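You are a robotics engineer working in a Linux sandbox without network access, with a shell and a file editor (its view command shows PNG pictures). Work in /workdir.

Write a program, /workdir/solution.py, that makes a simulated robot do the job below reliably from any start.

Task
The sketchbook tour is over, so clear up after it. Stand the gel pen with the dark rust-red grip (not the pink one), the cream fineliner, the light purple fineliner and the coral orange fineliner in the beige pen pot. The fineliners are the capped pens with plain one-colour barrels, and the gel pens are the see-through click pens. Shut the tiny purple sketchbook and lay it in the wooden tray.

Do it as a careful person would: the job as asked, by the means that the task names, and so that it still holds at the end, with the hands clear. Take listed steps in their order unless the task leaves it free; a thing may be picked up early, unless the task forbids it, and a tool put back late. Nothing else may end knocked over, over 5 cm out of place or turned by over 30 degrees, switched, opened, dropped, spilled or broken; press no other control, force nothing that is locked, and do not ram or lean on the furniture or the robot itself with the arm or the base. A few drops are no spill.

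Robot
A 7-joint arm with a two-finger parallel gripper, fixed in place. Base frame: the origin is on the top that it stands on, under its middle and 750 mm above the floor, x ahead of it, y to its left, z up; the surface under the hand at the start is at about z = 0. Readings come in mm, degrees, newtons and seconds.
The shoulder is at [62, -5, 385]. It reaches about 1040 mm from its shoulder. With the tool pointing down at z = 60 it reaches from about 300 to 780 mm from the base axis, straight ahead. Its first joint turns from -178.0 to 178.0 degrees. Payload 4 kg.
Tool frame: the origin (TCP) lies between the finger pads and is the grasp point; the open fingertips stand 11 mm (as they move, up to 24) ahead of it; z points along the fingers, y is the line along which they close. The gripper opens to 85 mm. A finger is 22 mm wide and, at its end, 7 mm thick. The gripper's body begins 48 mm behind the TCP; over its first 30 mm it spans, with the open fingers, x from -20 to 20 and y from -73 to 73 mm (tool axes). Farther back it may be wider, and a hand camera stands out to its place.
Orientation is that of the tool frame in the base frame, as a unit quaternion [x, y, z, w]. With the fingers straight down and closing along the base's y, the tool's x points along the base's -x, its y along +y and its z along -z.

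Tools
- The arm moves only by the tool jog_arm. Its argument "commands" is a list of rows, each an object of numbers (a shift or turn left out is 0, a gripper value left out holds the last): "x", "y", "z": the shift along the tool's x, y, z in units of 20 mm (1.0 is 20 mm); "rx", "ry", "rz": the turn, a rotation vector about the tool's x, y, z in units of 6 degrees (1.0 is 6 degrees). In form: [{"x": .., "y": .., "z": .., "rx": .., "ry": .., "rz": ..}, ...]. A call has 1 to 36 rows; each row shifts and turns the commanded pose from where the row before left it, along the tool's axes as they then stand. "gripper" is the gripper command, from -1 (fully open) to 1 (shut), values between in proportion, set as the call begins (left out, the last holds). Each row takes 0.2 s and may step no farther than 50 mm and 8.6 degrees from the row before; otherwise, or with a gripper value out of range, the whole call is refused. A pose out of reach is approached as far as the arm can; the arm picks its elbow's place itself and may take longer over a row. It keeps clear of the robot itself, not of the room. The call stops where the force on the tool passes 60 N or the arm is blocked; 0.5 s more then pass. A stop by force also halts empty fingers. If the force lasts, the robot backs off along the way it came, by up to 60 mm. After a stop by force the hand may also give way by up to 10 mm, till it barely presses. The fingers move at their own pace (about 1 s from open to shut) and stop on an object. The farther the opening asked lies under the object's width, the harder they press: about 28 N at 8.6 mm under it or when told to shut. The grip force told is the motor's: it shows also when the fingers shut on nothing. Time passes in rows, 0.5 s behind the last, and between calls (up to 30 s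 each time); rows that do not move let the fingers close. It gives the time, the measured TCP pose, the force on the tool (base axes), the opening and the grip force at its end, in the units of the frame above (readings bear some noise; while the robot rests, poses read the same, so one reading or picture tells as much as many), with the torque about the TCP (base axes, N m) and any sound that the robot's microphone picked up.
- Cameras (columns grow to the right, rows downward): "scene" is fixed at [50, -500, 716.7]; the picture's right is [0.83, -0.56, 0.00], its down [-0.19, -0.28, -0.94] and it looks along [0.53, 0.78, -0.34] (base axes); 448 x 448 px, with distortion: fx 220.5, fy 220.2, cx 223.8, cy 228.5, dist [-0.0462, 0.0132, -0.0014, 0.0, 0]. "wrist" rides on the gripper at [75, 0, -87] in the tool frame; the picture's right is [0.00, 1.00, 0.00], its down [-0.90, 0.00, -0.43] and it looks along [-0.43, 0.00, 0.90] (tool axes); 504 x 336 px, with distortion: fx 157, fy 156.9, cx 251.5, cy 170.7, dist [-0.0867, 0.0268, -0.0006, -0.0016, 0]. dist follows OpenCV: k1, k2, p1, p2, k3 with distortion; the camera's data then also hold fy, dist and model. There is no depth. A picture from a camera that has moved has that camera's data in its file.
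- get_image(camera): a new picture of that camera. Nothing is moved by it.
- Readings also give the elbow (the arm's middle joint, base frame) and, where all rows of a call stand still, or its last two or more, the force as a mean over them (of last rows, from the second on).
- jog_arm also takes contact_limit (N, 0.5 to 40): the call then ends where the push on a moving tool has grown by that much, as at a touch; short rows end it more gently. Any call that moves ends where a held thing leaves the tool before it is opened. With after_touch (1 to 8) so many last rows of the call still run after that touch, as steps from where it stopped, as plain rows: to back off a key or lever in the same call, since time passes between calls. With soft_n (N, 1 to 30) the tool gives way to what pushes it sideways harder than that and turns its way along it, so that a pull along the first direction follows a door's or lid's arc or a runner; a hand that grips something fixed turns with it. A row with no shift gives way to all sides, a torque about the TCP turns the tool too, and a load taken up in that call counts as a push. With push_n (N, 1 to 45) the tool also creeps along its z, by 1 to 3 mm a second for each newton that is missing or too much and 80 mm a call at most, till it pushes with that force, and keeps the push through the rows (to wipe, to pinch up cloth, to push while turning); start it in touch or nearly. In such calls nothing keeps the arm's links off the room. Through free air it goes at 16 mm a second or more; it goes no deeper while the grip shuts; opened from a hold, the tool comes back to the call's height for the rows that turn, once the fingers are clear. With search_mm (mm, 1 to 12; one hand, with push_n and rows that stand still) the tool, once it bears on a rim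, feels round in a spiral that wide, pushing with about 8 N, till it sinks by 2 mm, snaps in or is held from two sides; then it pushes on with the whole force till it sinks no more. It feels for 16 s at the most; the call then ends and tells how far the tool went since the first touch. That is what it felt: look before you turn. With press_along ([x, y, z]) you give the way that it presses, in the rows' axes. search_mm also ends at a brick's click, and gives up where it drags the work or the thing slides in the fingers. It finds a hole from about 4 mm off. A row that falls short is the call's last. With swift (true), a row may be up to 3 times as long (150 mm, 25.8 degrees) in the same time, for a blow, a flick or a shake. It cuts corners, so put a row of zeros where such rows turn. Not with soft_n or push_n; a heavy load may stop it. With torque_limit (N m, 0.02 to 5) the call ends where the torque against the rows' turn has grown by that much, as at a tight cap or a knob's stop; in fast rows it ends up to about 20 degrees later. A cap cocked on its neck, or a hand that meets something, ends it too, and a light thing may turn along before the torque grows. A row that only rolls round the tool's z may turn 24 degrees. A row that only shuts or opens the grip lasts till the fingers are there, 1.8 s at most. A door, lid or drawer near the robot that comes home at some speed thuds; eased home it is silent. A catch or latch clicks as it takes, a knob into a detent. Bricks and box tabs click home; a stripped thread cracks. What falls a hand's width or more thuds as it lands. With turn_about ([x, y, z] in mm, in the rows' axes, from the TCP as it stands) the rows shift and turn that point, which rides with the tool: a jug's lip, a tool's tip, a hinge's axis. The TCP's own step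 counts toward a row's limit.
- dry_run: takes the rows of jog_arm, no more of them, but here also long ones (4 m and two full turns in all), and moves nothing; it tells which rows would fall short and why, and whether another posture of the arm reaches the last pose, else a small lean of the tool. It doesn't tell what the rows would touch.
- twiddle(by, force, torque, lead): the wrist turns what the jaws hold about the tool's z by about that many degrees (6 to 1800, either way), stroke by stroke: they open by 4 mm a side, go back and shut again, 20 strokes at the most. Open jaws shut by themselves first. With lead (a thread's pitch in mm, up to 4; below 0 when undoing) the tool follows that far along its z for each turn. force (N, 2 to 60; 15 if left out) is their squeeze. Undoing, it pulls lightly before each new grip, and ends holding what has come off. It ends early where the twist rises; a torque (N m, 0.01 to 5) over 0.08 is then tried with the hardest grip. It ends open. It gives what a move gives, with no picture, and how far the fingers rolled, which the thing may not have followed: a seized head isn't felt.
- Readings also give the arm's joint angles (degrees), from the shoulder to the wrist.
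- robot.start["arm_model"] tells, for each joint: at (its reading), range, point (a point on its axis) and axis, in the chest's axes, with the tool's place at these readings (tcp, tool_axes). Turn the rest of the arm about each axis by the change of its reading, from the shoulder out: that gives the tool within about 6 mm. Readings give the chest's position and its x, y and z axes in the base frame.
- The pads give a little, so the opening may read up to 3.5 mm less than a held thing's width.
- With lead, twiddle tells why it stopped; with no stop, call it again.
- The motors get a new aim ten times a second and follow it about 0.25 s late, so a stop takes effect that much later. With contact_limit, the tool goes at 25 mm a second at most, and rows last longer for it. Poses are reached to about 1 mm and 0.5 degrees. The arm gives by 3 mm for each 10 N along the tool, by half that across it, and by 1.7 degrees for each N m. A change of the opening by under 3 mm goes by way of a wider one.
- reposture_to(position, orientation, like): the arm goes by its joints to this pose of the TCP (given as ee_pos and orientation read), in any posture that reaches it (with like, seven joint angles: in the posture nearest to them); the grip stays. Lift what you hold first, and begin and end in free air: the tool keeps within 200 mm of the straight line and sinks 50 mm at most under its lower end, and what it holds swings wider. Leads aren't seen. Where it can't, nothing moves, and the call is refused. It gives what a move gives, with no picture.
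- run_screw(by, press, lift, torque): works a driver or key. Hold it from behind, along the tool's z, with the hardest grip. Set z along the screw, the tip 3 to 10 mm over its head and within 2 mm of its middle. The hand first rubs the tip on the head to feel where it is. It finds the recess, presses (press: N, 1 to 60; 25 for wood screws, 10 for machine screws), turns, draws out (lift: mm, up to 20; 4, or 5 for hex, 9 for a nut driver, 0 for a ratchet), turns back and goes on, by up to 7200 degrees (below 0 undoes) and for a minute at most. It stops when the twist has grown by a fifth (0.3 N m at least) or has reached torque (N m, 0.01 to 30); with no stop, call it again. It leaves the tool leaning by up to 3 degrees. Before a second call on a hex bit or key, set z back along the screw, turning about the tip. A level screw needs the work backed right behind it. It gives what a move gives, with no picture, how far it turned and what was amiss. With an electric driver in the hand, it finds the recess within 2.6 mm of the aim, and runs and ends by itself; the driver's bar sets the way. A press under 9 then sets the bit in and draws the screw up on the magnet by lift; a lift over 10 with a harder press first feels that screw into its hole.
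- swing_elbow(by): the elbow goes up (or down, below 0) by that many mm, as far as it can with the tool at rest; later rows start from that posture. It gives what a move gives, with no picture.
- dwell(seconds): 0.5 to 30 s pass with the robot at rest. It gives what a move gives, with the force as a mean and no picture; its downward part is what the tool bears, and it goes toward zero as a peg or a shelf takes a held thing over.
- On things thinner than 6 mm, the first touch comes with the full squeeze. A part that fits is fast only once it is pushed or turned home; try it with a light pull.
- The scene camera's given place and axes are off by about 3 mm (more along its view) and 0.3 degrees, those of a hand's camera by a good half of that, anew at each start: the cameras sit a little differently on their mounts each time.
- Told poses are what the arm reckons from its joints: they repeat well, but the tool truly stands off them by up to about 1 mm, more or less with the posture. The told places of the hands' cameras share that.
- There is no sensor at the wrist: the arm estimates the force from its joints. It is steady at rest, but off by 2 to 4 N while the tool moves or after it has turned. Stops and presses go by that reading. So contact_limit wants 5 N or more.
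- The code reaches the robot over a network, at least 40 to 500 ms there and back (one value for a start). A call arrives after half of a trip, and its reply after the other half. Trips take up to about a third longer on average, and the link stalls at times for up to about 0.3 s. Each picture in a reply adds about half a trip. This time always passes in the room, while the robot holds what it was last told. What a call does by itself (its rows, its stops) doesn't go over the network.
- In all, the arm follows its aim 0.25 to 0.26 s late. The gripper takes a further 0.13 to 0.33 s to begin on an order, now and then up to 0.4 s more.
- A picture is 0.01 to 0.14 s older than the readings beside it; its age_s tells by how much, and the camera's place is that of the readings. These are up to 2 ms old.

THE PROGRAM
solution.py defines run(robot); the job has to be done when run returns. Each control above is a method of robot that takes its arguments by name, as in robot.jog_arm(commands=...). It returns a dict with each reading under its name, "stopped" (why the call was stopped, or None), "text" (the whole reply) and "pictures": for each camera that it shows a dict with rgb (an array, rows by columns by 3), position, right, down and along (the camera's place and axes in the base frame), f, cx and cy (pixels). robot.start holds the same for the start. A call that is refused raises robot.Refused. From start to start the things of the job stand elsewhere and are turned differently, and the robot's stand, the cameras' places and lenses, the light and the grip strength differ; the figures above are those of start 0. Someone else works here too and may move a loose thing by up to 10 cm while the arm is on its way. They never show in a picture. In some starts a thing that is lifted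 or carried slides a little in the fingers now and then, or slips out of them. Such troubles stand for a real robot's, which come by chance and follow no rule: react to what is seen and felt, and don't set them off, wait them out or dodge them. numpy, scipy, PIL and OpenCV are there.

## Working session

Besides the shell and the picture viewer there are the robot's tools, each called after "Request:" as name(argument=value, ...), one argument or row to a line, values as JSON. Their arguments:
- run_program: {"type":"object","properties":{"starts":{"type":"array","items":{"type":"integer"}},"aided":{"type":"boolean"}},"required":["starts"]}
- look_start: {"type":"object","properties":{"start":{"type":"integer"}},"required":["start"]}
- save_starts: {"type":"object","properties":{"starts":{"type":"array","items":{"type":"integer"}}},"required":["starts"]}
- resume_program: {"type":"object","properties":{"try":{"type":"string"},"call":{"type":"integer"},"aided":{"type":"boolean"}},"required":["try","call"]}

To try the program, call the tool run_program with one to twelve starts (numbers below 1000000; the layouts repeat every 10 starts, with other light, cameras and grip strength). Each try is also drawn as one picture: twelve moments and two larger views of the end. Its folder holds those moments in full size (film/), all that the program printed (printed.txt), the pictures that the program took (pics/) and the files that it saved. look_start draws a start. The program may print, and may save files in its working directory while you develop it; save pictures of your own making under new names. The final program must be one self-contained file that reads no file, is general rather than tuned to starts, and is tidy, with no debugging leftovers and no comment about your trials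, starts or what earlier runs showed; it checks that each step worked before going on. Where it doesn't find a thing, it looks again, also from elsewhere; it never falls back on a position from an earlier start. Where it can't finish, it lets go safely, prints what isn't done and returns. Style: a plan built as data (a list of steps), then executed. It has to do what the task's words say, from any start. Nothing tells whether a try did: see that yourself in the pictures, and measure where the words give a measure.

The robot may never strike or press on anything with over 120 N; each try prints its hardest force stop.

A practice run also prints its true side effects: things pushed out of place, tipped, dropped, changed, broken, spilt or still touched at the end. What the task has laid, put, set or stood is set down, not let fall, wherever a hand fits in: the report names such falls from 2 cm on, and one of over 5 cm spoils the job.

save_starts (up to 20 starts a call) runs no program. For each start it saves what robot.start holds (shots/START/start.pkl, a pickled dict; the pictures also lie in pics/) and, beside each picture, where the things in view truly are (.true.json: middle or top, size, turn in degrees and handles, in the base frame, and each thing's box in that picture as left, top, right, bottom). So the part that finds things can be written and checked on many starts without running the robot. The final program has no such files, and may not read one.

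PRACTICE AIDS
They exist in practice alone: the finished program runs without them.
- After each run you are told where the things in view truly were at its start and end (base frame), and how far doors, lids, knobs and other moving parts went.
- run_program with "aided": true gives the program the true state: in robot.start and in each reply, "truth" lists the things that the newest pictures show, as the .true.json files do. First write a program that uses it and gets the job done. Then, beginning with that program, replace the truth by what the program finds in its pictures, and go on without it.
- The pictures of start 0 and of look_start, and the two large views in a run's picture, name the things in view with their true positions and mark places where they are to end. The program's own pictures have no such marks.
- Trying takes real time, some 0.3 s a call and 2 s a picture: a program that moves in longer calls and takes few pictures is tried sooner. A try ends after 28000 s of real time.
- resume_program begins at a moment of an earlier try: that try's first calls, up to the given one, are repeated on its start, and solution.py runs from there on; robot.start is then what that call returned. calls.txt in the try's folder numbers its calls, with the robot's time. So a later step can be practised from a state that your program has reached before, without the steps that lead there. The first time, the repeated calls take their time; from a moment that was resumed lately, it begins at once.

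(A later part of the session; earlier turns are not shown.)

```bash
cd /workdir && sed -n 1,420p src/f_job.py
```

```text
# ---------------------------------------------------------------- ways to handle the things

STEEPEST_TO_PRESS = 65.0
PRESS_DEPTH = 5.0
PEN_LEAN = 21.0
STAND_OFF_PITCH = -55.0  # At this pitch the camera sees the pot beyond the held pen's tip.


def raised(pose, height):
    return Pose(pose.position + height * UP, pose.axes)


def fingertips_at(point, axes, opening):
    """The pose that has the fingertips round the point, with their lowest edge at its height."""
    ahead = axes @ [0, 0, fingertip_reach(opening)]
    return Pose(point - ahead + FINGER_HALF_WIDTH * abs(axes[2, 0]) * UP, axes)


def crowding(view, clutter, point, azimuth, opening):
    """What it costs that other things lie where the fingers come down on both sides of the point."""
    def share(half_width, inner, outer):
        offsets = opening / 2 + np.linspace(inner, outer, 6)
        cells = lattice(np.linspace(-half_width, half_width, 10), np.r_[offsets, -offsets], 5)
        return view.sample(clutter, Sighting(1, point, azimuth).at(cells)[None]).mean()

    return 900 * share(12, 1, 8) + 60 * share(16, 1, 13)


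def pen_grasps(pen, found, view):
    """Ways to take the pen by one end, with the camera towards the other: look, hover, grip."""
    clutter, options = view.clutter(), []
    for end, (overhang, overhang_cost) in product((1, -1), pen.overhangs.items()):
        azimuth = found.azimuth + (0 if end == 1 else 180)
        opening = pen.opening if end == 1 else 22.0
        point = found.at([end * (overhang - pen.length / 2), 0, 0])
        cost = crowding(view, clutter, point, azimuth, opening) + overhang_cost + (0 if end == 1 else pen.flip_cost)
        for pitch in (0, 15, -15, 30):
            grip = fingertips_at(point, tool_axes(azimuth, pitch), opening)
            poses = [viewpoint(grip.axes, found.centre, 195), raised(grip, 24), grip]
            options.append(Option(cost + 4 * abs(pitch), poses, (opening, pen.length - overhang)))
    return options


def push_path(found):
    """Where the fingertips go to push a steep cover over from behind, in the book's frame."""
    edge = BOOK.cover_point(found.cover if found.cover < 130 else 180, BOOK.cover_width)  # Low angles show poorly.
    arc = [BOOK.cover_point(angle, out) for angle, out in ((90, 27), (70, 27), (45, 30))]
    touch = np.array([min(edge[0], arc[0][0]), 0, np.clip(edge[2] - 8, 0.5, 28)])
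    return [touch - [10, 0, 0], touch] + arc


def press_path(found):
    """Where the fingertips go to press a low cover home, in the book's frame."""
    arc = [BOOK.cover_point(angle, 24) for angle in (70, 45, 18) if angle < found.cover + 25]
    return arc + [np.array([5, 0, BOOK.thickness - depth]) for depth in (0, PRESS_DEPTH)]


def cover_strokes(found):
    """Ways to move the cover on with the flat side of the closed fingers: look, hover, then along the path."""
    is_press = found.cover < STEEPEST_TO_PRESS
    path, options = press_path(found) if is_press else push_path(found), []
    for yaw, pitch, roll in product((0, 180), (0, 20, -20, 35, -35), (0, 20, -20, 35, -35)):
        axes = tool_axes(found.azimuth + yaw, pitch, roll)
        corners = lattice((-FINGER_HALF_WIDTH, FINGER_HALF_WIDTH), (-7, 7), fingertip_reach(0)) @ axes.T
        lead = corners @ (heading(found.azimuth) - UP)
        contact = corners[lead > lead.max() - 0.5].mean(axis=0)
        points = found.at([at_height(path[0], 62)] + path)
        poses = [viewpoint(axes, found.centre, 200)] + [Pose(point - contact, axes) for point in points]
        options.append(Option(5 * abs(pitch) + 3 * abs(roll), poses, is_press))
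    return options


def book_grasps(found, view):
    """Ways to take the shut book: look, hover, grip. Head and foot hold best; a squeeze across the spine opens it."""
    clutter, options = view.clutter(), []
    for yaw in (0, 180, 90, -90):
        width = 2 * BOOK.half[0 if yaw % 180 else 1]
        cost = crowding(view, clutter, found.centre, found.azimuth + yaw, width + 10) + (400 if yaw % 180 else 0)
        for pitch in (0, 15, -15, 28):
            grip = fingertips_at(found.centre, tool_axes(found.azimuth + yaw, pitch), width + 10)
            poses = [viewpoint(grip.axes, found.centre, 190), raised(grip, 45), grip]
            options.append(Option(cost + 12 * abs(pitch), poses, (width, pitch)))
    return options


def tray_drops(found, pitch, width, to_spine, on_desk):
    """Ways to lay the book, taken at this pitch, in the tray: look, hover, draw back outside the rim, set down.

    It is best kept low and over the desk.
    """
    track, options = lattice(range(0, -200, -4), (-BOOK.half[1], BOOK.half[1]), 0), []
    for along, yaw, tilt in product((0, -22, 22, -42, 42), range(0, 360, 30), (0, 8, -8, 16, -16, 24)):
        axes = tool_axes(found.azimuth + yaw, pitch + tilt)
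        down = fingertips_at(found.at([along, 0, TRAY.floor]), axes, width)
        extent = np.abs(heading(yaw)[:2]) @ TRAY.half
        look, hover = viewpoint(axes, found.centre, 2.9 * extent), raised(down, 50)
        way_in = Sighting(1, down.position, azimuth_of(axes @ to_spine))
        to_rim = track[TRAY.holds(found, way_in.at(track)), 0].min()
        outside = Pose(way_in.at([to_rim - 36, 0, 31]), axes)
        poses = [raised(look, max(0.0, hover.position[2] - look.position[2])), hover, outside, down]
        cost = abs(along) + 2.5 * extent + 6 * abs(tilt) + sum(50 for pose in poses if not on_desk(pose.position))
        options.append(Option(cost, poses, None))
    return options


# ---------------------------------------------------------------- the job

Held = namedtuple("Held", "thing pose opening")
SAFE_HEIGHT = 170.0
ATTEMPTS = 6


class Job:
    def __init__(self, robot):
        self.arm = Arm(robot)
        self.eyes = Eyes(robot, self.arm)
        self.held = None
        self.failed_grips = []

    def survey(self, thing):
        self.eyes.locate(thing)

    def approach(self, thing, options_for, opening):
        """Finds the thing and hovers over it; gives the chosen option, fitted to the latest sighting."""
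        arm, eyes = self.arm, self.eyes
        latest, view = eyes.known[thing] if self.held else None, None
        for _ in range(5):
            found, view = (latest, view) if latest else eyes.locate(thing)
            options = [option._replace(cost=option.cost + 150 * self.failures_at(option.poses[-1]))
                       for option in options_for(found, view)]
            option, joints = arm.choose(options, opening)
            arm.travel(option.poses[0], joints)
            latest = eyes.confirm(thing, view := eyes.look())
            if not latest or apart(latest.centre, found.centre) > 12:
                continue
            if abs(twist := wrapped(latest.azimuth - found.azimuth, 180)) > 10:
                continue
            spin = turn("z", twist)
            poses = [Pose(latest.centre + spin @ (pose.position - found.centre), spin @ pose.axes)
                     for pose in option.poses]
            if not self.held:
                arm.grip(opening)
            arm.move(poses[1])
            if eyes.stays(thing):
                return option._replace(poses=poses[2:])
            arm.move(option.poses[0])
            if not self.held:
                arm.grip(FULL_OPENING)
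            latest = None
        raise Setback(f"the {thing.name} does not stay where it was seen")

    def failures_at(self, grip):
        return sum(apart(grip.position, failed.position) < 10 and abs(grip.axes[:, 1] @ failed.axes[:, 1]) > 0.9
                   for failed in self.failed_grips)

    def pick(self, thing, grip, opening, widths, gap, load):
        """Feels for the surface, shuts the fingers by the gap above it, checks the width and lifts the thing."""
        arm = self.arm
        if abs(arm.opening - opening) > 1.5:
            arm.grip(opening)
        arm.move(raised(grip, 20))
        arm.feel(raised(grip, -8))
        arm.shift((gap + fingertip_reach(np.mean(widths)) - fingertip_reach(opening)) * UP)
        arm.grip(0)
        if not widths[0] < (width := arm.opening) < widths[1]:
            self.failed_grips.append(grip)
            arm.grip(opening)
            raise Setback(f"the fingers shut to {width:.0f} mm, which is not the {thing.name}")
        self.held, arm.load = Held(thing, arm.pose, opening), load
        self.eyes.load_outline = HAND_WITH_BOOK if thing is BOOK else HAND_WITH_PEN
        arm.shift(15 * UP, step=8)
        arm.shift(60 * UP, step=20)

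    def release(self, opening):
        self.arm.grip(opening)
        self.held, self.eyes.load_outline, self.arm.load = None, None, np.zeros((0, 4))

    def take_pen(self, pen):
        """Picks the pen up; gives its free tip and its direction in the tool frame."""
        option = self.approach(pen, lambda found, view: pen_grasps(pen, found, view), pen.opening)
        (grip,), (opening, reach) = option.poses, option.detail
        way = grip.axes.T @ heading(azimuth_of(grip.axes[:, 0]))
        tip = np.array([0, 0, 20.0]) + reach * way
        balls = np.c_[tip - np.array([[0], [30], [60]]) * way, np.full(3, 8.0)]
        self.pick(pen, grip, opening, widths=(5.5, 16.5), gap=1.5, load=balls)
        return tip, way

    def pen_contrast(self, view, tip, way):
        """How plainly the held pen shows near its tip, or as near to it as the picture goes."""
        pose = self.arm.pose
        points = (tip - np.arange(12, 70)[:, None] * way) @ pose.axes.T + pose.position
        return view.stripe(points[view.project(points)[:, 1] > 4][:7], 9 * pose.axes[:, 1])

    def insertions(self, tip, way, back, aside):
        """Ways to put the held pen in the pot, leaning away from the hand: stand off, above, inside, down.

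        Its tip comes down so far back from the pot's middle, towards the hand, and so far aside.
        """
        eyes, pot, options = self.eyes, self.eyes.known[POT], []
        pitch = PEN_LEAN - 90 + np.degrees(np.arctan2(way[2], way[0]))
        path = [[-95, 0, 122], [4 - back, aside, 112], [1 - back, aside, 55], [-back, aside, POT.floor + 3]]
        for azimuth in range(0, 360, 15):
            if eyes.lean is None:
                cost = sum(max(0, 220 - apart(pot.centre + 55 * heading(azimuth), found.centre))
                           for thing, found in eyes.known.items() if thing in (BOOK, TRAY))
            else:
                cost = 4 * abs(wrapped(azimuth - eyes.lean))
            cost += 0 if eyes.on_desk(pot.centre - 140 * heading(azimuth)) else 60
            turns = [tool_axes(azimuth + 180, angle) for angle in (STAND_OFF_PITCH, pitch, pitch, pitch)]
            points = pot._replace(azimuth=azimuth).at(path)
            poses = [Pose(point - axes @ tip, axes) for point, axes in zip(points, turns)]
            options.append(Option(cost, poses, azimuth))
        return options

    def insert_pen(self, tip, way, lane):
        """Lowers the held pen to the pot's floor, where the pot hides its tip; gives the pose to draw back to."""
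        arm, eyes = self.arm, self.eyes
        for spot in ((16, lane), (19, lane), (24, lane / 3), (24, -lane / 3), (19, -lane)):
            option, joints = arm.choose(self.insertions(tip, way, *spot), arm.opening, ignoring=("pot", "pens"))
            stand_off, above, inside, down = option.poses
            arm.travel(stand_off, joints)
            view = eyes.look()
            if self.pen_contrast(view, tip, way) < 0.04:
                raise Setback("the pen has swung round in the fingers")
            if eyes.pot_stays(view):
                eyes.note_pens(option.detail)
                arm.move(above, step=20)
                if not arm.jog([inside], 5, contact_limit=7):
                    arm.feel(down)
                    is_down = arm.pose.position[2] < down.position[2] + 15
                    if is_down and self.pen_contrast(eyes.look(), tip, way) < 0.09:
                        return stand_off
                arm.move(above, step=15)
                arm.move(stand_off)
            eyes.locate(POT)
        raise Setback("the pen does not go into the pot")

    def stand_pen(self, pen, lane):
        arm, eyes = self.arm, self.eyes
        if POT not in eyes.known:
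            eyes.locate(POT)
        try:
            tip, way = self.take_pen(pen)
        except Missing:
            if eyes.in_pot(pen):
                return
            raise
        stand_off = self.insert_pen(tip, way, lane)
        self.release(arm.opening + 12)
        arm.shift(15 * UP - 40 * arm.pose.axes[:, 2], step=15)
        arm.move(stand_off)
        arm.grip(FULL_OPENING)
        if not (pen.stands_in(eyes.known[POT], eyes.look()) or eyes.in_pot(pen)):
            raise Setback(f"the {pen.name} does not show in the pot")

    def stroke_cover(self):
        """Pushes a steep cover over or presses a low one down; tells whether the cover was felt to be home."""
        arm = self.arm
        _, (first, *rest), is_press = self.approach(BOOK, lambda found, view: cover_strokes(found), 0)
        if arm.feel(first):
            self.failed_grips.append(rest[-1])
            raise Setback("the fingers met something on their way to the cover")
        arm.jog(rest, 2.5, contact_limit=7)
        is_home = is_press and arm.pose.position[2] < rest[-1].position[2] + PRESS_DEPTH + 3
        arm.shift(70 * UP, step=15)
        arm.grip(FULL_OPENING)
        return is_home

    def shut_book(self):
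        is_home = any(self.stroke_cover() for _ in range(2))
        if not (is_home and BOOK.is_shut(self.eyes.locate(BOOK)[0])):
            raise Setback("the cover is still open")

    def take_book(self):
        """Picks the shut book up; gives its width and the hand's pitch."""
        eyes = self.eyes
        if TRAY not in eyes.known:
            eyes.locate(TRAY)
        option = self.approach(BOOK, book_grasps, 2 * BOOK.half[1] + 10)
        if not BOOK.is_shut(eyes.known[BOOK]):
            self.recover()
            self.shut_book()
            raise Setback("the sketchbook had to be shut again")
        (grip,), (width, pitch) = option.poses, option.detail
        # The fingertips brush the desk, so that they catch the back cover too.
        self.pick(BOOK, grip, width + 10, widths=(width - 7, width + 3), gap=-0.3, load=np.array([[0, 0, 10, 28.0]]))
        return width, pitch

    def lay_book(self):
        arm, eyes = self.arm, self.eyes
        width, pitch = self.take_book()
        to_spine, to_charm = (self.held.pose.axes.T @ heading(eyes.known[BOOK].azimuth + angle)
                              for angle in (180, BOOK.charm_azimuth))
        outside, down = self.approach(TRAY, lambda found, view: tray_drops(found, pitch, width, to_spine, eyes.on_desk),
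                                      width + 10).poses
        # Spine first, low over the rim: should the pages hang open unseen under the cover, the rim folds them up.
        arm.move(raised(outside, 20))
        arm.move(outside, step=10)
        arm.move(raised(down, 20), step=10)
        slant = UP + 0.7 * down.axes @ to_charm  # Coming down aslant trails the dangling charm out from under the book.
        arm.jog([Pose(down.position + height * slant, down.axes) for height in (12, -4)], 2.5, contact_limit=6)
        if arm.pose.position[2] > down.position[2] + 12:
            raise Setback("the sketchbook met something above the tray's floor")
        self.release(width + 10)
        arm.shift(70 * UP, step=15)
        arm.grip(FULL_OPENING)
        eyes.expect(BOOK, down.position, surely=True)
        book, tray = eyes.locate(BOOK)[0], eyes.locate(TRAY)[0]
        if not (BOOK.is_shut(book) and TRAY.holds(tray, book.centre, BOOK.half[0])):
            raise Setback("the sketchbook does not lie shut in the tray")

    def recover(self):
        """Lifts the hand clear and frees it; a thing that it still holds goes back where it was taken from."""
        arm = self.arm
        if self.held:
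            arm.grip(0)
            if arm.opening < EMPTY_OPENING:
                self.eyes.expect(self.held.thing, arm.pose.position, surely=False)
                self.release(20)
        lowest = arm.pose.position[2] + np.min(arm.load[:, :3] @ arm.pose.axes[2], initial=0)
        arm.jog([raised(arm.pose, max(0.0, SAFE_HEIGHT - lowest))])
        if self.held:
            _, pose, opening = self.held
            option, joints = arm.choose([Option(0, [raised(pose, 130), pose], None)], opening)
            arm.travel(option.poses[0], joints)
            arm.feel(pose)
            self.release(opening)
            arm.shift(130 * UP)
        arm.grip(FULL_OPENING)


# ---------------------------------------------------------------- the plan

Step = namedtuple("Step", "aim action arguments")
# Each pen has a lane of its own in the pot: so many mm beside the middle.
PLAN = [
    Step("find the pen pot", Job.survey, (POT,)),
    Step("find the tray", Job.survey, (TRAY,)),
    Step("find the sketchbook", Job.survey, (BOOK,)),
    Step("stand the rust-red gel pen in the pot", Job.stand_pen, (GEL_PEN, -6.5)),
    Step("stand the cream fineliner in the pot", Job.stand_pen, (CREAM_PEN, 6.0)),
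    Step("stand the light purple fineliner in the pot", Job.stand_pen, (PURPLE_PEN, -17.0)),
    Step("stand the coral fineliner in the pot", Job.stand_pen, (CORAL_PEN, 17.0)),
    Step("shut the sketchbook", Job.shut_book, ()),
    Step("lay the sketchbook in the tray", Job.lay_book, ()),
    Step("press its cover home", Job.shut_book, ()),
    Step("take the hand clear", Job.recover, ()),
]


def carry_out(job, step):
    """Tries a step until it works; tells whether it did."""
    for _ in range(ATTEMPTS):
        try:
            if job.held:
                job.recover()
            step.action(job, *step.arguments)
            return True
        except Setback as setback:
            print(f"Setback in '{step.aim}': {setback}")
            with suppress(Setback):
                job.recover()
    return False


def run(robot):
    job = Job(robot)
    undone = [step.aim for step in PLAN if not carry_out(job, step)]
    print("Not done: " + "; ".join(undone) if undone else "All done.")
```

Request:
run_program(
  starts=[120,121,122,123,124,125,126,127,128,129],
)

```text
start 120: the program ran to its end; ended at 384 s after 188 calls; force stops 0; side effects: none; picture: runs/027_start120/film.png
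truly, at the start (base frame, mm): gel pen middle [730.0, 280.0, 6.0], turned 38.0 degrees; pen pot middle [409.0, 75.0, 44.0], turned 96.0 degrees; fineliner pen middle [487.0, 272.0, 5.0], turned -33.0 degrees; fineliner pen middle [515.0, 268.0, 5.0], turned -44.0 degrees; fineliner pen middle [497.0, 234.0, 5.0], turned 135.0 degrees; tiny sketchbook cover middle [613.0, 205.0, 18.0], turned to 115.0 degrees (shut 0.0, open 180.0); tiny sketchbook middle [586.0, 205.0, 3.0], turned 1.0 degrees; wooden display tray middle [897.0, 31.0, 9.0], turned -15.0 degrees
truly, at the end (base frame, mm): pen pot middle [409.0, 75.0, 44.0], turned 96.0 degrees; fineliner pen middle [393.0, 81.0, 69.0], turned -48.0 degrees; fineliner pen middle [409.0, 98.0, 73.0], turned 28.0 degrees; fineliner pen middle [383.0, 77.0, 76.0], turned 31.0 degrees; tiny sketchbook cover middle [855.0, 42.0, 14.0], turned to -0.0 degrees (shut 0.0, open 180.0); wooden display tray middle [896.0, 30.0, 9.0], turned -15.0 degrees; tiny sketchbook charm middle [884.0, 66.0, 10.0], turned to -0.0 degrees (shut -70.0, open 70.0); gel pen middle [695.0, 232.0, 7.0], turned -132.0 degrees; drawing card middle [900.0, 165.0, 0.0], turned 4.0 degrees; cobalt gel pen middle [657.0, 229.0, 7.0], turned -119.0 degrees; light gel pen middle [719.0, 257.0, 6.0], turned 44.0 degrees; navy gel pen middle [694.0, 261.0, 6.0], turned 46.0 degrees; fineliner pen middle [562.0, 259.0, 5.0], turned -59.0 degrees; drawing card middle [1015.0, 160.0, 0.0], turned -7.0 degrees; tiny notebook cover middle [883.0, 302.0, 7.0], turned to -0.0 degrees (shut 0.0, open 180.0); tiny notebook middle [884.0, 303.0, 3.0], turned -8.0 degrees
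truly, parts that move: tiny sketchbook cover turns from 0 (shut) to 180 (open) degrees: 115 at the start, -0 to 115 on the way, -0 at the end; fourteenth tiny sketchbook leaf turns from 0 (shut) to 180 (open) degrees: -0 at the start, -0 to -0 on the way, -0 at the end; tiny notebook cover turns from 0 (shut) to 180 (open) degrees: -0 at the start, -0 to -0 on the way, -0 at the end; tiny sketchbook charm turns from -70 (shut) to 70 (open) degrees: 0 at the start, -70 to 0.1 on the way, -0 at the end; navy pen button slides from 0 (shut) to 6 (open) mm: -0 at the start, -0 to -0 on the way, -0 at the end; rust pen button slides from 0 (shut) to 6 (open) mm: -0 at the start, -0 to -0 on the way, -0 at the end; coral pen button slides from 0 (shut) to 6 (open) mm: -0 at the start, -0 to -0 on the way, -0 at the end; sky pen button slides from 0 (shut) to 6 (open) mm: -0 at the start, -0 to -0 on the way, -0 at the end
All done.

start 121: the program ran to its end; ended at 329 s after 189 calls; force stops 0; side effects: none; picture: runs/027_start121/film.png
truly, at the start (base frame, mm): gel pen middle [531.0, 134.0, 6.0], turned -97.0 degrees; pen pot middle [584.0, 598.0, 44.0], turned -86.0 degrees; fineliner pen middle [696.0, 312.0, 5.0], turned -168.0 degrees; fineliner pen middle [674.0, 295.0, 5.0], turned -179.0 degrees; fineliner pen middle [663.0, 332.0, 5.0], turned 0.0 degrees; tiny sketchbook cover middle [560.0, 270.0, 18.0], turned to 115.0 degrees (shut 0.0, open 180.0); wooden display tray middle [295.0, 268.0, 9.0], turned -97.0 degrees
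truly, at the end (base frame, mm): pen pot middle [584.0, 598.0, 44.0], turned -86.0 degrees; fineliner pen middle [602.0, 612.0, 74.0], turned -79.0 degrees; fineliner pen middle [607.0, 590.0, 75.0], turned -76.0 degrees; fineliner pen middle [594.0, 621.0, 75.0], turned -79.0 degrees; tiny sketchbook cover middle [292.0, 267.0, 14.0], turned to -0.0 degrees (shut 0.0, open 180.0); wooden display tray middle [295.0, 268.0, 9.0], turned -97.0 degrees; drawing card middle [329.0, 95.0, 0.0], turned -131.0 degrees; gel pen middle [521.0, 193.0, 7.0], turned 93.0 degrees; light gel pen middle [521.0, 159.0, 6.0], turned -91.0 degrees; cobalt gel pen middle [546.0, 222.0, 7.0], turned 106.0 degrees; navy gel pen middle [543.0, 173.0, 6.0], turned -89.0 degrees; drawing card middle [244.0, 18.0, 0.0], turned -142.0 degrees; tiny notebook cover middle [438.0, 10.0, 7.0], turned to -0.0 degrees (shut 0.0, open 180.0); tiny notebook middle [438.0, 10.0, 3.0], turned -143.0 degrees; fineliner pen middle [635.0, 268.0, 5.0], turned 165.0 degrees; tin lid middle [354.0, -85.0, 26.0], turned -125.0 degrees
truly, parts that move: tiny sketchbook cover turns from 0 (shut) to 180 (open) degrees: 115 at the start, -0 to 115 on the way, -0 at the end; fourteenth tiny sketchbook leaf turns from 0 (shut) to 180 (open) degrees: -0 at the start, -0 to -0 on the way, -0 at the end; tiny notebook cover turns from 0 (shut) to 180 (open) degrees: -0 at the start, -0 to -0 on the way, -0 at the end; coral pen button slides from 0 (shut) to 6 (open) mm: -0 at the start, -0 to -0 on the way, -0 at the end; tiny sketchbook charm turns from -70 (shut) to 70 (open) degrees: 0 at the start, -70 to 0.3 on the way, -0 at the end; sky pen button slides from 0 (shut) to 6 (open) mm: -0 at the start, -0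 to -0 on the way, -0 at the end; rust pen button slides from 0 (shut) to 6 (open) mm: -0 at the start, -0 to -0 on the way, -0 at the end; navy pen button slides from 0 (shut) to 6 (open) mm: -0 at the start, -0 to -0 on the way, -0 at the end
All done.

start 122: the program ran to its end; ended at 313 s after 183 calls; force stops 0; side effects: none; picture: runs/027_start122/film.png
truly, at the start (base frame, mm): gel pen middle [531.0, 134.0, 6.0], turned -97.0 degrees; pen pot middle [520.0, 629.0, 44.0], turned 127.0 degrees; fineliner pen middle [696.0, 312.0, 5.0], turned -168.0 degrees; fineliner pen middle [674.0, 295.0, 5.0], turned -179.0 degrees; fineliner pen middle [663.0, 332.0, 5.0], turned 0.0 degrees; tiny sketchbook cover middle [560.0, 270.0, 18.0], turned to 115.0 degrees (shut 0.0, open 180.0); tiny sketchbook middle [579.0, 290.0, 3.0], turned -134.0 degrees; wooden display tray middle [373.0, 355.0, 9.0], turned 66.0 degrees; drawing card middle [329.0, 96.0, 0.0], turned -131.0 degrees; gel pen middle [521.0, 194.0, 7.0], turned 93.0 degrees; cobalt gel pen middle [546.0, 222.0, 7.0], turned 106.0 degrees; fourteenth tiny sketchbook leaf middle [578.0, 289.0, 9.0], turned to -0.0 degrees (shut 0.0, open 180.0)
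truly, at the end (base frame, mm): gel pen middle [523.0, 636.0, 58.0], turned -30.0 degrees; pen pot middle [520.0, 629.0, 44.0], turned 127.0 degrees; fineliner pen middle [510.0, 649.0, 74.0], turned 2.0 degrees; fineliner pen middle [533.0, 650.0, 74.0], turned -5.0 degrees; fineliner pen middle [500.0, 647.0, 77.0], turned -13.0 degrees; tiny sketchbook cover middle [377.0, 355.0, 14.0], turned to -0.0 degrees (shut 0.0, open 180.0); wooden display tray middle [373.0, 355.0, 9.0], turned 66.0 degrees; cobalt gel pen middle [546.0, 222.0, 7.0], turned 106.0 degrees; gel pen middle [521.0, 194.0, 7.0], turned 93.0 degrees; light gel pen middle [521.0, 159.0, 6.0], turned -91.0 degrees; navy gel pen middle [543.0, 173.0, 6.0], turned -89.0 degrees; fineliner pen middle [635.0, 268.0, 5.0], turned 165.0 degrees; pen cap middle [648.0, 319.0, 6.0], turned 165.0 degrees; drawing card middle [329.0, 96.0, 0.0], turned -131.0 degrees; drawing card middle [244.0, 18.0, 0.0], turned -142.0 degrees; watercolour card middle [757.0, 516.0, 0.0], turned -140.0 degrees
truly, parts that move: tiny sketchbook cover turns from 0 (shut) to 180 (open) degrees: 115 at the start, -0 to 115 on the way, -0 at the end; fourteenth tiny sketchbook leaf turns from 0 (shut) to 180 (open) degrees: -0 at the start, -0 to -0 on the way, -0 at the end; tiny sketchbook charm turns from -70 (shut) to 70 (open) degrees: 0 at the start, -70 to 0.4 on the way, -0 at the end; navy pen button slides from 0 (shut) to 6 (open) mm: -0 at the start, -0 to -0 on the way, -0 at the end; tiny notebook cover turns from 0 (shut) to 180 (open) degrees: -0 at the start, -0 to -0 on the way, -0 at the end; sky pen button slides from 0 (shut) to 6 (open) mm: -0 at the start, -0 to -0 on the way, -0 at the end; rust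 pen button slides from 0 (shut) to 6 (open) mm: -0 at the start, -0 to -0 on the way, -0 at the end; cobalt pen button slides from 0 (shut) to 6 (open) mm: -0 at the start, -0 to -0 on the way, -0 at the end
All done.

start 123: the program ran to its end; ended at 381 s after 186 calls; force stops 0; side effects: none; picture: runs/027_start123/film.png
truly, at the start (base frame, mm): gel pen middle [531.0, 134.0, 6.0], turned -97.0 degrees; pen pot middle [507.0, 578.0, 44.0], turned -158.0 degrees; fineliner pen middle [696.0, 312.0, 5.0], turned -168.0 degrees; fineliner pen middle [674.0, 295.0, 5.0], turned -179.0 degrees; fineliner pen middle [663.0, 332.0, 5.0], turned 0.0 degrees; tiny sketchbook cover middle [560.0, 270.0, 18.0], turned to 115.0 degrees (shut 0.0, open 180.0); wooden display tray middle [318.0, 349.0, 9.0], turned -53.0 degrees; lamp arm middle [875.0, 142.0, 428.0], turned to -0.0 degrees (shut 0.0, open 50.0); gel pen middle [521.0, 194.0, 7.0], turned 93.0 degrees; light gel pen middle [521.0, 158.0, 6.0], turned -92.0 degrees; navy gel pen middle [543.0, 173.0, 6.0], turned -89.0 degrees; cobalt gel pen middle [546.0, 222.0, 7.0], turned 106.0 degrees; fourteenth tiny sketchbook leaf middle [578.0, 289.0, 9.0], turned to -0.0 degrees (shut 0.0, open 180.0); fineliner pen middle [635.0, 268.0, 5.0], turned 165.0 degrees; tiny notebook cover middle [438.0, 10.0, 7.0], turned to -0.0 degrees (shut 0.0, open 180.0); pen cap middle [664.0, 274.0, 6.0], turned 0.0 degrees
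truly, at the end (base frame, mm): gel pen middle [510.0, 585.0, 58.0], turned -22.0 degrees; pen pot middle [507.0, 578.0, 44.0], turned -158.0 degrees; fineliner pen middle [498.0, 591.0, 69.0], turned -69.0 degrees; fineliner pen middle [520.0, 598.0, 74.0], turned -4.0 degrees; fineliner pen middle [487.0, 595.0, 77.0], turned 4.0 degrees; tiny sketchbook cover middle [318.0, 351.0, 14.0], turned to -0.0 degrees (shut 0.0, open 180.0); tiny sketchbook middle [318.0, 351.0, 8.0], turned -142.0 degrees; wooden display tray middle [318.0, 351.0, 9.0], turned -53.0 degrees; drawing card middle [329.0, 96.0, 0.0], turned -131.0 degrees; cobalt pen button middle [480.0, 203.0, 5.0], slid to -0.0 (shut 0.0, open 6.0); gel pen middle [521.0, 194.0, 7.0], turned 93.0 degrees; cobalt gel pen middle [546.0, 222.0, 7.0], turned 106.0 degrees; light gel pen middle [521.0, 158.0, 6.0], turned -92.0 degrees; drawing card middle [244.0, 18.0, 0.0], turned -142.0 degrees; navy gel pen middle [543.0, 173.0, 6.0], turned -89.0 degrees; tiny notebook cover middle [438.0, 10.0, 7.0], turned to -0.0 degrees (shut 0.0, open 180.0)
truly, parts that move: tiny sketchbook cover turns from 0 (shut) to 180 (open) degrees: 115 at the start, -0 to 115 on the way, -0 at the end; lamp arm turns from 0 (shut) to 50 (open) degrees: -0 at the start, -0 to -0 on the way, -0 at the end; fourteenth tiny sketchbook leaf turns from 0 (shut) to 180 (open) degrees: -0 at the start, -0 to -0 on the way, -0 at the end; tiny notebook cover turns from 0 (shut) to 180 (open) degrees: -0 at the start, -0 to -0 on the way, -0 at the end; tiny sketchbook charm turns from -70 (shut) to 70 (open) degrees: 0 at the start, -70 to 0.3 on the way, -0 at the end; sky pen button slides from 0 (shut) to 6 (open) mm: -0 at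 the start, -0 to -0 on the way, -0 at the end; navy pen button slides from 0 (shut) to 6 (open) mm: -0 at the start, -0 to -0 on the way, -0 at the end; rust pen button slides from 0 (shut) to 6 (open) mm: -0 at the start, -0 to -0 on the way, -0 at the end
All done.

start 124: the program ran to its end; ended at 400 s after 186 calls; force stops 0; side effects: none; picture: runs/027_start124/film.png
truly, at the start (base frame, mm): gel pen middle [531.0, 134.0, 6.0], turned -97.0 degrees; pen pot middle [475.0, 511.0, 44.0], turned 99.0 degrees; fineliner pen middle [696.0, 312.0, 5.0], turned -168.0 degrees; fineliner pen middle [674.0, 295.0, 5.0], turned -179.0 degrees; fineliner pen middle [663.0, 332.0, 5.0], turned 0.0 degrees; tiny sketchbook cover middle [560.0, 270.0, 18.0], turned to 115.0 degrees (shut 0.0, open 180.0); tiny sketchbook middle [579.0, 290.0, 3.0], turned -134.0 degrees; wooden display tray middle [251.0, 254.0, 9.0], turned 99.0 degrees
truly, at the end (base frame, mm): gel pen middle [476.0, 519.0, 58.0], turned -16.0 degrees; pen pot middle [475.0, 511.0, 44.0], turned 99.0 degrees; fineliner pen middle [460.0, 527.0, 73.0], turned 22.0 degrees; fineliner pen middle [482.0, 534.0, 75.0], turned 15.0 degrees; fineliner pen middle [452.0, 523.0, 77.0], turned 13.0 degrees; tiny sketchbook cover middle [248.0, 254.0, 14.0], turned to -0.0 degrees (shut 0.0, open 180.0); wooden display tray middle [251.0, 254.0, 9.0], turned 99.0 degrees; drawing card middle [329.0, 96.0, 0.0], turned -131.0 degrees; gel pen middle [521.0, 194.0, 7.0], turned 93.0 degrees; drawing card middle [244.0, 18.0, 0.0], turned -142.0 degrees; light gel pen middle [521.0, 159.0, 6.0], turned -92.0 degrees; tiny notebook cover middle [438.0, 10.0, 7.0], turned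 to -0.0 degrees (shut 0.0, open 180.0); cobalt gel pen middle [546.0, 222.0, 7.0], turned 106.0 degrees; navy gel pen middle [543.0, 173.0, 6.0], turned -89.0 degrees; tiny notebook middle [438.0, 10.0, 3.0], turned -143.0 degrees; tin lid middle [354.0, -85.0, 26.0], turned -125.0 degrees
truly, parts that move: tiny sketchbook cover turns from 0 (shut) to 180 (open) degrees: 115 at the start, -0 to 115 on the way, -0 at the end; fourteenth tiny sketchbook leaf turns from 0 (shut) to 180 (open) degrees: -0 at the start, -0 to -0 on the way, -0 at the end; tiny notebook cover turns from 0 (shut) to 180 (open) degrees: -0 at the start, -0 to -0 on the way, -0 at the end; tiny sketchbook charm turns from -70 (shut) to 70 (open) degrees: 0 at the start, -70 to 0.8 on the way, -0 at the end; sky pen button slides from 0 (shut) to 6 (open) mm: -0 at the start, -0 to -0 on the way, -0 at the end; rust pen button slides from 0 (shut) to 6 (open) mm: -0 at the start, -0 to -0 on the way, -0 at the end; navy pen button slides from 0 (shut) to 6 (open) mm: -0 at the start, -0 to -0 on the way, -0 at the end; cobalt pen button slides from 0 (shut) to 6 (open) mm: -0 at the start, -0 to -0 on the way, -0 at the end
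All done.

start 125: the program ran to its end; ended at 346 s after 177 calls; force stops 0; side effects: none; picture: runs/027_start125/film.png
truly, at the start (base frame, mm): gel pen middle [630.0, 280.0, 6.0], turned 38.0 degrees; pen pot middle [402.0, 5.0, 44.0], turned 176.0 degrees; fineliner pen middle [387.0, 272.0, 5.0], turned -33.0 degrees; fineliner pen middle [415.0, 268.0, 5.0], turned -44.0 degrees; fineliner pen middle [397.0, 234.0, 5.0], turned 135.0 degrees; tiny sketchbook cover middle [513.0, 205.0, 18.0], turned to 115.0 degrees (shut 0.0, open 180.0); tiny sketchbook middle [486.0, 205.0, 3.0], turned 1.0 degrees; wooden display tray middle [823.0, -76.0, 9.0], turned -29.0 degrees; fourteenth tiny sketchbook leaf middle [486.0, 205.0, 9.0], turned to -0.0 degrees (shut 0.0, open 180.0); cobalt gel pen middle [557.0, 229.0, 7.0], turned -119.0 degrees; gel pen middle [595.0, 232.0, 7.0], turned -132.0 degrees; light gel pen middle [619.0, 257.0, 6.0], turned 43.0 degrees; navy gel pen middle [594.0, 261.0, 6.0], turned 46.0 degrees; pen cap middle [416.0, 233.0, 6.0], turned -60.0 degrees; fineliner pen middle [462.0, 259.0, 5.0], turned -60.0 degrees; drawing card middle [800.0, 165.0, 0.0], turned 4.0 degrees
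truly, at the end (base frame, mm): gel pen middle [398.0, -1.0, 58.0], turned 167.0 degrees; pen pot middle [402.0, 5.0, 44.0], turned 176.0 degrees; fineliner pen middle [407.0, -13.0, 70.0], turned 92.0 degrees; fineliner pen middle [385.0, -11.0, 74.0], turned 163.0 degrees; fineliner pen middle [418.0, -12.0, 73.0], turned 145.0 degrees; tiny sketchbook cover middle [803.0, -62.0, 14.0], turned to -0.0 degrees (shut 0.0, open 180.0); tiny sketchbook middle [803.0, -62.0, 8.0], turned -28.0 degrees; wooden display tray middle [822.0, -76.0, 9.0], turned -29.0 degrees; drawing card middle [800.0, 165.0, 0.0], turned 4.0 degrees; drawing card middle [915.0, 160.0, 0.0], turned -7.0 degrees; gel pen middle [595.0, 232.0, 7.0], turned -132.0 degrees; cobalt gel pen middle [557.0, 229.0, 7.0], turned -119.0 degrees; light gel pen middle [619.0, 257.0, 6.0], turned 43.0 degrees; navy gel pen middle [594.0, 261.0, 6.0], turned 46.0 degrees; tiny notebook cover middle [783.0, 302.0, 7.0], turned to -0.0 degrees (shut 0.0, open 180.0); tiny notebook middle [784.0, 303.0, 3.0], turned -8.0 degrees
truly, parts that move: tiny sketchbook cover turns from 0 (shut) to 180 (open) degrees: 115 at the start, -0 to 115 on the way, -0 at the end; fourteenth tiny sketchbook leaf turns from 0 (shut) to 180 (open) degrees: -0 at the start, -0 to -0 on the way, -0 at the end; coral pen button slides from 0 (shut) to 6 (open) mm: -0 at the start, -0 to -0 on the way, -0 at the end; tiny notebook cover turns from 0 (shut) to 180 (open) degrees: -0 at the start, -0 to -0 on the way, -0 at the end; tiny sketchbook charm turns from -70 (shut) to 70 (open) degrees: 0 at the start, -70 to 1.9 on the way, -0 at the end; navy pen button slides from 0 (shut) to 6 (open) mm: -0 at the start, -0 to -0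 on the way, -0 at the end; rust pen button slides from 0 (shut) to 6 (open) mm: -0 at the start, -0 to -0 on the way, -0 at the end; cobalt pen button slides from 0 (shut) to 6 (open) mm: -0 at the start, -0 to -0 on the way, -0 at the end
All done.

start 126: the program ran to its end; ended at 343 s after 186 calls; force stops 0; side effects: none; picture: runs/027_start126/film.png
truly, at the start (base frame, mm): gel pen middle [531.0, 134.0, 6.0], turned -97.0 degrees; pen pot middle [530.0, 387.0, 44.0], turned 51.0 degrees; fineliner pen middle [696.0, 312.0, 5.0], turned -168.0 degrees; fineliner pen middle [674.0, 295.0, 5.0], turned -179.0 degrees; fineliner pen middle [663.0, 332.0, 5.0], turned 0.0 degrees; tiny sketchbook cover middle [560.0, 270.0, 18.0], turned to 115.0 degrees (shut 0.0, open 180.0); wooden display tray middle [299.0, 405.0, 9.0], turned -115.0 degrees
truly, at the end (base frame, mm): pen pot middle [525.0, 388.0, 44.0], turned 45.0 degrees; fineliner pen middle [505.0, 402.0, 76.0], turned 1.0 degrees; fineliner pen middle [513.0, 394.0, 73.0], turned 28.0 degrees; tiny sketchbook cover middle [297.0, 407.0, 14.0], turned to -0.0 degrees (shut 0.0, open 180.0); wooden display tray middle [300.0, 406.0, 9.0], turned -115.0 degrees; coral pen button middle [453.0, 189.0, 5.0], slid to -0.0 (shut 0.0, open 6.0); cobalt pen button middle [480.0, 203.0, 5.0], slid to -0.0 (shut 0.0, open 6.0); drawing card middle [329.0, 96.0, 0.0], turned -131.0 degrees; gel pen middle [521.0, 194.0, 7.0], turned 93.0 degrees; cobalt gel pen middle [546.0, 222.0, 7.0], turned 106.0 degrees; light gel pen middle [521.0, 159.0, 6.0], turned -91.0 degrees; drawing card middle [244.0, 18.0, 0.0], turned -142.0 degrees; navy gel pen middle [543.0, 173.0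, 6.0], turned -89.0 degrees; fineliner pen middle [634.0, 268.0, 5.0], turned 166.0 degrees
truly, parts that move: tiny sketchbook cover turns from 0 (shut) to 180 (open) degrees: 115 at the start, -0 to 115 on the way, -0 at the end; fourteenth tiny sketchbook leaf turns from 0 (shut) to 180 (open) degrees: -0 at the start, -0 to -0 on the way, -0 at the end; tiny notebook cover turns from 0 (shut) to 180 (open) degrees: -0 at the start, -0 to -0 on the way, -0 at the end; rust pen button slides from 0 (shut) to 6 (open) mm: -0 at the start, -0 to -0 on the way, -0 at the end; sky pen button slides from 0 (shut) to 6 (open) mm: -0 at the start, -0 to -0 on the way, -0 at the end; coral pen button slides from 0 (shut) to 6 (open) mm: -0 at the start, -0 to -0 on the way, -0 at the end; cobalt pen button slides from 0 (shut) to 6 (open) mm: -0 at the start, -0 to -0 on the way, -0 at the end; navy pen button slides from 0 (shut) to 6 (open) mm: -0 at the start, -0 to -0 on the way, -0 at the end
All done.

start 127: the program ran to its end; ended at 399 s after 203 calls; force stops 0; side effects: none; picture: runs/027_start127/film.png
truly, at the start (base frame, mm): gel pen middle [531.0, 134.0, 6.0], turned -97.0 degrees; pen pot middle [563.0, 550.0, 44.0], turned -150.0 degrees; fineliner pen middle [696.0, 312.0, 5.0], turned -168.0 degrees; fineliner pen middle [674.0, 295.0, 5.0], turned -179.0 degrees; fineliner pen middle [663.0, 332.0, 5.0], turned 0.0 degrees; tiny sketchbook cover middle [560.0, 270.0, 18.0], turned to 115.0 degrees (shut 0.0, open 180.0); wooden display tray middle [216.0, 287.0, 9.0], turned -73.0 degrees; tin lid middle [354.0, -85.0, 26.0], turned -125.0 degrees; stapler lever middle [492.0, -266.0, 35.0], turned to -9.0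 degrees (shut -9.0, open 0.0); round tin middle [354.0, -85.0, 14.0], turned -125.0 degrees; embosser lever middle [402.0, -360.0, 54.0], turned to -14.0 degrees (shut -14.0, open 0.0); tiny notebook cover middle [438.0, 10.0, 7.0], turned to -0.0 degrees (shut 0.0, open 180.0); stapler middle [495.0, -269.0, 17.0], turned -135.0 degrees; eraser middle [262.0, -148.0, 6.0], turned -65.0 degrees; embossing press middle [405.0, -362.0, 25.0], turned -135.0 degrees; fineliner pen middle [659.0, -65.0, 5.0], turned 47.0 degrees
truly, at the end (base frame, mm): gel pen middle [566.0, 557.0, 58.0], turned -33.0 degrees; pen pot middle [563.0, 550.0, 44.0], turned -150.0 degrees; fineliner pen middle [553.0, 570.0, 74.0], turned 9.0 degrees; fineliner pen middle [576.0, 571.0, 75.0], turned 0.0 degrees; fineliner pen middle [543.0, 568.0, 78.0], turned 1.0 degrees; tiny sketchbook cover middle [216.0, 287.0, 14.0], turned to -0.0 degrees (shut 0.0, open 180.0); wooden display tray middle [216.0, 287.0, 9.0], turned -73.0 degrees; drawing card middle [329.0, 96.0, 0.0], turned -131.0 degrees; gel pen middle [521.0, 194.0, 7.0], turned 93.0 degrees; drawing card middle [244.0, 18.0, 0.0], turned -142.0 degrees; light gel pen middle [521.0, 159.0, 6.0], turned -92.0 degrees; cobalt gel pen middle [546.0, 222.0, 7.0], turned 106.0 degrees; navy gel pen middle [543.0, 173.0, 6.0], turned -89.0 degrees; tiny notebook cover middle [438.0, 10.0, 7.0], turned to -0.0 degrees (shut 0.0, open 180.0); tiny notebook middle [438.0, 10.0, 3.0], turned -143.0 degrees; tin lid middle [354.0, -85.0, 26.0], turned -125.0 degrees
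truly, parts that move: tiny sketchbook cover turns from 0 (shut) to 180 (open) degrees: 115 at the start, -0 to 115 on the way, -0 at the end; stapler lever turns from -9 (shut) to 0 (open) degrees: -9 at the start, -9 to -9 on the way, -9 at the end; embosser lever turns from -14 (shut) to 0 (open) degrees: -14 at the start, -14 to -14 on the way, -14 at the end; tiny notebook cover turns from 0 (shut) to 180 (open) degrees: -0 at the start, -0 to -0 on the way, -0 at the end; fourteenth tiny sketchbook leaf turns from 0 (shut) to 180 (open) degrees: -0 at the start, -0 to -0 on the way, -0 at the end; tiny sketchbook charm turns from -70 (shut) to 70 (open) degrees: 0 at the start, -70 to 0.3 on the way, -0 at the end; navy pen button slides from 0 (shut) to 6 (open) mm: -0 at the start, -0 to -0 on the way, -0 at the end; sky pen button slides from 0 (shut) to 6 (open) mm: -0 at the start, -0 to -0 on the way, -0 at the end
All done.

start 128: the program ran to its end; ended at 328 s after 186 calls; force stops 0; side effects: none; picture: runs/027_start128/film.png
truly, at the start (base frame, mm): gel pen middle [531.0, 134.0, 6.0], turned -97.0 degrees; pen pot middle [679.0, 716.0, 44.0], turned -161.0 degrees; fineliner pen middle [696.0, 312.0, 5.0], turned -168.0 degrees; fineliner pen middle [674.0, 295.0, 5.0], turned -179.0 degrees; fineliner pen middle [663.0, 332.0, 5.0], turned 0.0 degrees; tiny sketchbook cover middle [560.0, 270.0, 18.0], turned to 115.0 degrees (shut 0.0, open 180.0); wooden display tray middle [357.0, 315.0, 9.0], turned -136.0 degrees; cobalt gel pen middle [546.0, 222.0, 7.0], turned 106.0 degrees; gel pen middle [521.0, 194.0, 7.0], turned 93.0 degrees; fourteenth tiny sketchbook leaf middle [578.0, 289.0, 9.0], turned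 to -0.0 degrees (shut 0.0, open 180.0); light gel pen middle [521.0, 158.0, 6.0], turned -92.0 degrees; navy gel pen middle [543.0, 173.0, 6.0], turned -89.0 degrees; fineliner pen middle [635.0, 268.0, 5.0], turned 165.0 degrees; pen cap middle [649.0, 319.0, 6.0], turned 165.0 degrees; pen cap middle [664.0, 274.0, 6.0], turned 0.0 degrees; drawing card middle [329.0, 96.0, 0.0], turned -131.0 degrees
truly, at the end (base frame, mm): gel pen middle [685.0, 718.0, 58.0], turned -77.0 degrees; pen pot middle [679.0, 716.0, 44.0], turned -161.0 degrees; fineliner pen middle [690.0, 735.0, 74.0], turned -55.0 degrees; fineliner pen middle [703.0, 717.0, 75.0], turned -60.0 degrees; fineliner pen middle [683.0, 742.0, 78.0], turned -61.0 degrees; tiny sketchbook cover middle [358.0, 315.0, 14.0], turned to -0.0 degrees (shut 0.0, open 180.0); tiny sketchbook middle [359.0, 315.0, 8.0], turned -44.0 degrees; wooden display tray middle [357.0, 315.0, 9.0], turned -136.0 degrees; drawing card middle [329.0, 96.0, 0.0], turned -131.0 degrees; gel pen middle [521.0, 194.0, 7.0], turned 93.0 degrees; cobalt gel pen middle [546.0, 222.0, 7.0], turned 106.0 degrees; light gel pen middle [521.0, 159.0, 6.0], turned -91.0 degrees; navy gel pen middle [543.0, 173.0, 6.0], turned -89.0 degrees; tiny notebook cover middle [438.0, 10.0, 7.0], turned to -0.0 degrees (shut 0.0, open 180.0); tiny notebook middle [438.0, 10.0, 3.0], turned -143.0 degrees; drawing card middle [244.0, 18.0, 0.0], turned -142.0 degrees
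truly, parts that move: tiny sketchbook cover turns from 0 (shut) to 180 (open) degrees: 115 at the start, -0 to 115 on the way, -0 at the end; fourteenth tiny sketchbook leaf turns from 0 (shut) to 180 (open) degrees: -0 at the start, -0 to -0 on the way, -0 at the end; tiny notebook cover turns from 0 (shut) to 180 (open) degrees: -0 at the start, -0 to -0 on the way, -0 at the end; tiny sketchbook charm turns from -70 (shut) to 70 (open) degrees: 0 at the start, -70 to 0.2 on the way, -0 at the end; navy pen button slides from 0 (shut) to 6 (open) mm: -0 at the start, -0 to -0 on the way, -0 at the end; sky pen button slides from 0 (shut) to 6 (open) mm: -0 at the start, -0 to -0 on the way, -0 at the end; rust pen button slides from 0 (shut) to 6 (open) mm: -0 at the start, -0 to -0 on the way, -0 at the end; cobalt pen button slides from 0 (shut) to 6 (open) mm: -0 at the start, -0 to -0 on the way, -0 at the end
All done.

start 129: the program ran to its end; ended at 327 s after 177 calls; force stops 0; side effects: none; picture: runs/027_start129/film.png
truly, at the start (base frame, mm): gel pen middle [531.0, 134.0, 6.0], turned -97.0 degrees; pen pot middle [330.0, 414.0, 44.0], turned -157.0 degrees; fineliner pen middle [696.0, 312.0, 5.0], turned -168.0 degrees; fineliner pen middle [674.0, 295.0, 5.0], turned -179.0 degrees; fineliner pen middle [663.0, 332.0, 5.0], turned 0.0 degrees; tiny sketchbook cover middle [560.0, 270.0, 18.0], turned to 115.0 degrees (shut 0.0, open 180.0); wooden display tray middle [161.0, 288.0, 9.0], turned -165.0 degrees; gel pen middle [521.0, 193.0, 7.0], turned 93.0 degrees; cobalt gel pen middle [546.0, 222.0, 7.0], turned 106.0 degrees; drawing card middle [329.0, 95.0, 0.0], turned -131.0 degrees; fourteenth tiny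 sketchbook leaf middle [578.0, 289.0, 9.0], turned to -0.0 degrees (shut 0.0, open 180.0); light gel pen middle [521.0, 158.0, 6.0], turned -92.0 degrees; navy gel pen middle [543.0, 173.0, 6.0], turned -89.0 degrees
truly, at the end (base frame, mm): gel pen middle [330.0, 420.0, 58.0], turned 19.0 degrees; pen pot middle [330.0, 414.0, 44.0], turned -157.0 degrees; fineliner pen middle [313.0, 429.0, 74.0], turned 30.0 degrees; fineliner pen middle [334.0, 439.0, 76.0], turned 27.0 degrees; fineliner pen middle [305.0, 423.0, 77.0], turned 29.0 degrees; tiny sketchbook cover middle [159.0, 286.0, 14.0], turned to -0.0 degrees (shut 0.0, open 180.0); tiny sketchbook middle [160.0, 286.0, 8.0], turned -106.0 degrees; wooden display tray middle [160.0, 288.0, 9.0], turned -165.0 degrees; rust pen button middle [314.0, 457.0, 114.0], slid to -0.0 (shut 0.0, open 6.0); drawing card middle [329.0, 95.0, 0.0], turned -131.0 degrees; drawing card middle [244.0, 18.0, 0.0], turned -142.0 degrees; gel pen middle [521.0, 193.0, 7.0], turned 93.0 degrees; light gel pen middle [521.0, 158.0, 6.0], turned -92.0 degrees; cobalt gel pen middle [546.0, 222.0, 7.0], turned 106.0 degrees; navy gel pen middle [543.0, 173.0, 6.0], turned -89.0 degrees; tiny notebook cover middle [438.0, 10.0, 7.0], turned to -0.0 degrees (shut 0.0, open 180.0)
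truly, parts that move: tiny sketchbook cover turns from 0 (shut) to 180 (open) degrees: 115 at the start, -0 to 115 on the way, -0 at the end; fourteenth tiny sketchbook leaf turns from 0 (shut) to 180 (open) degrees: -0 at the start, -0 to -0 on the way, -0 at the end; tiny notebook cover turns from 0 (shut) to 180 (open) degrees: -0 at the start, -0 to -0 on the way, -0 at the end; tiny sketchbook charm turns from -70 (shut) to 70 (open) degrees: 0 at the start, -70 to 0.4 on the way, -0 at the end; navy pen button slides from 0 (shut) to 6 (open) mm: -0 at the start, -0 to -0 on the way, -0 at the end; sky pen button slides from 0 (shut) to 6 (open) mm: -0 at the start, -0 to -0 on the way, -0 at the end; rust pen button slides from 0 (shut) to 6 (open) mm: -0 at the start, -0 to -0 on the way, -0 at the end; cobalt pen button slides from 0 (shut) to 6 (open) mm: -0 at the start, -0 to -0 on the way, -0 at the end
All done.
```

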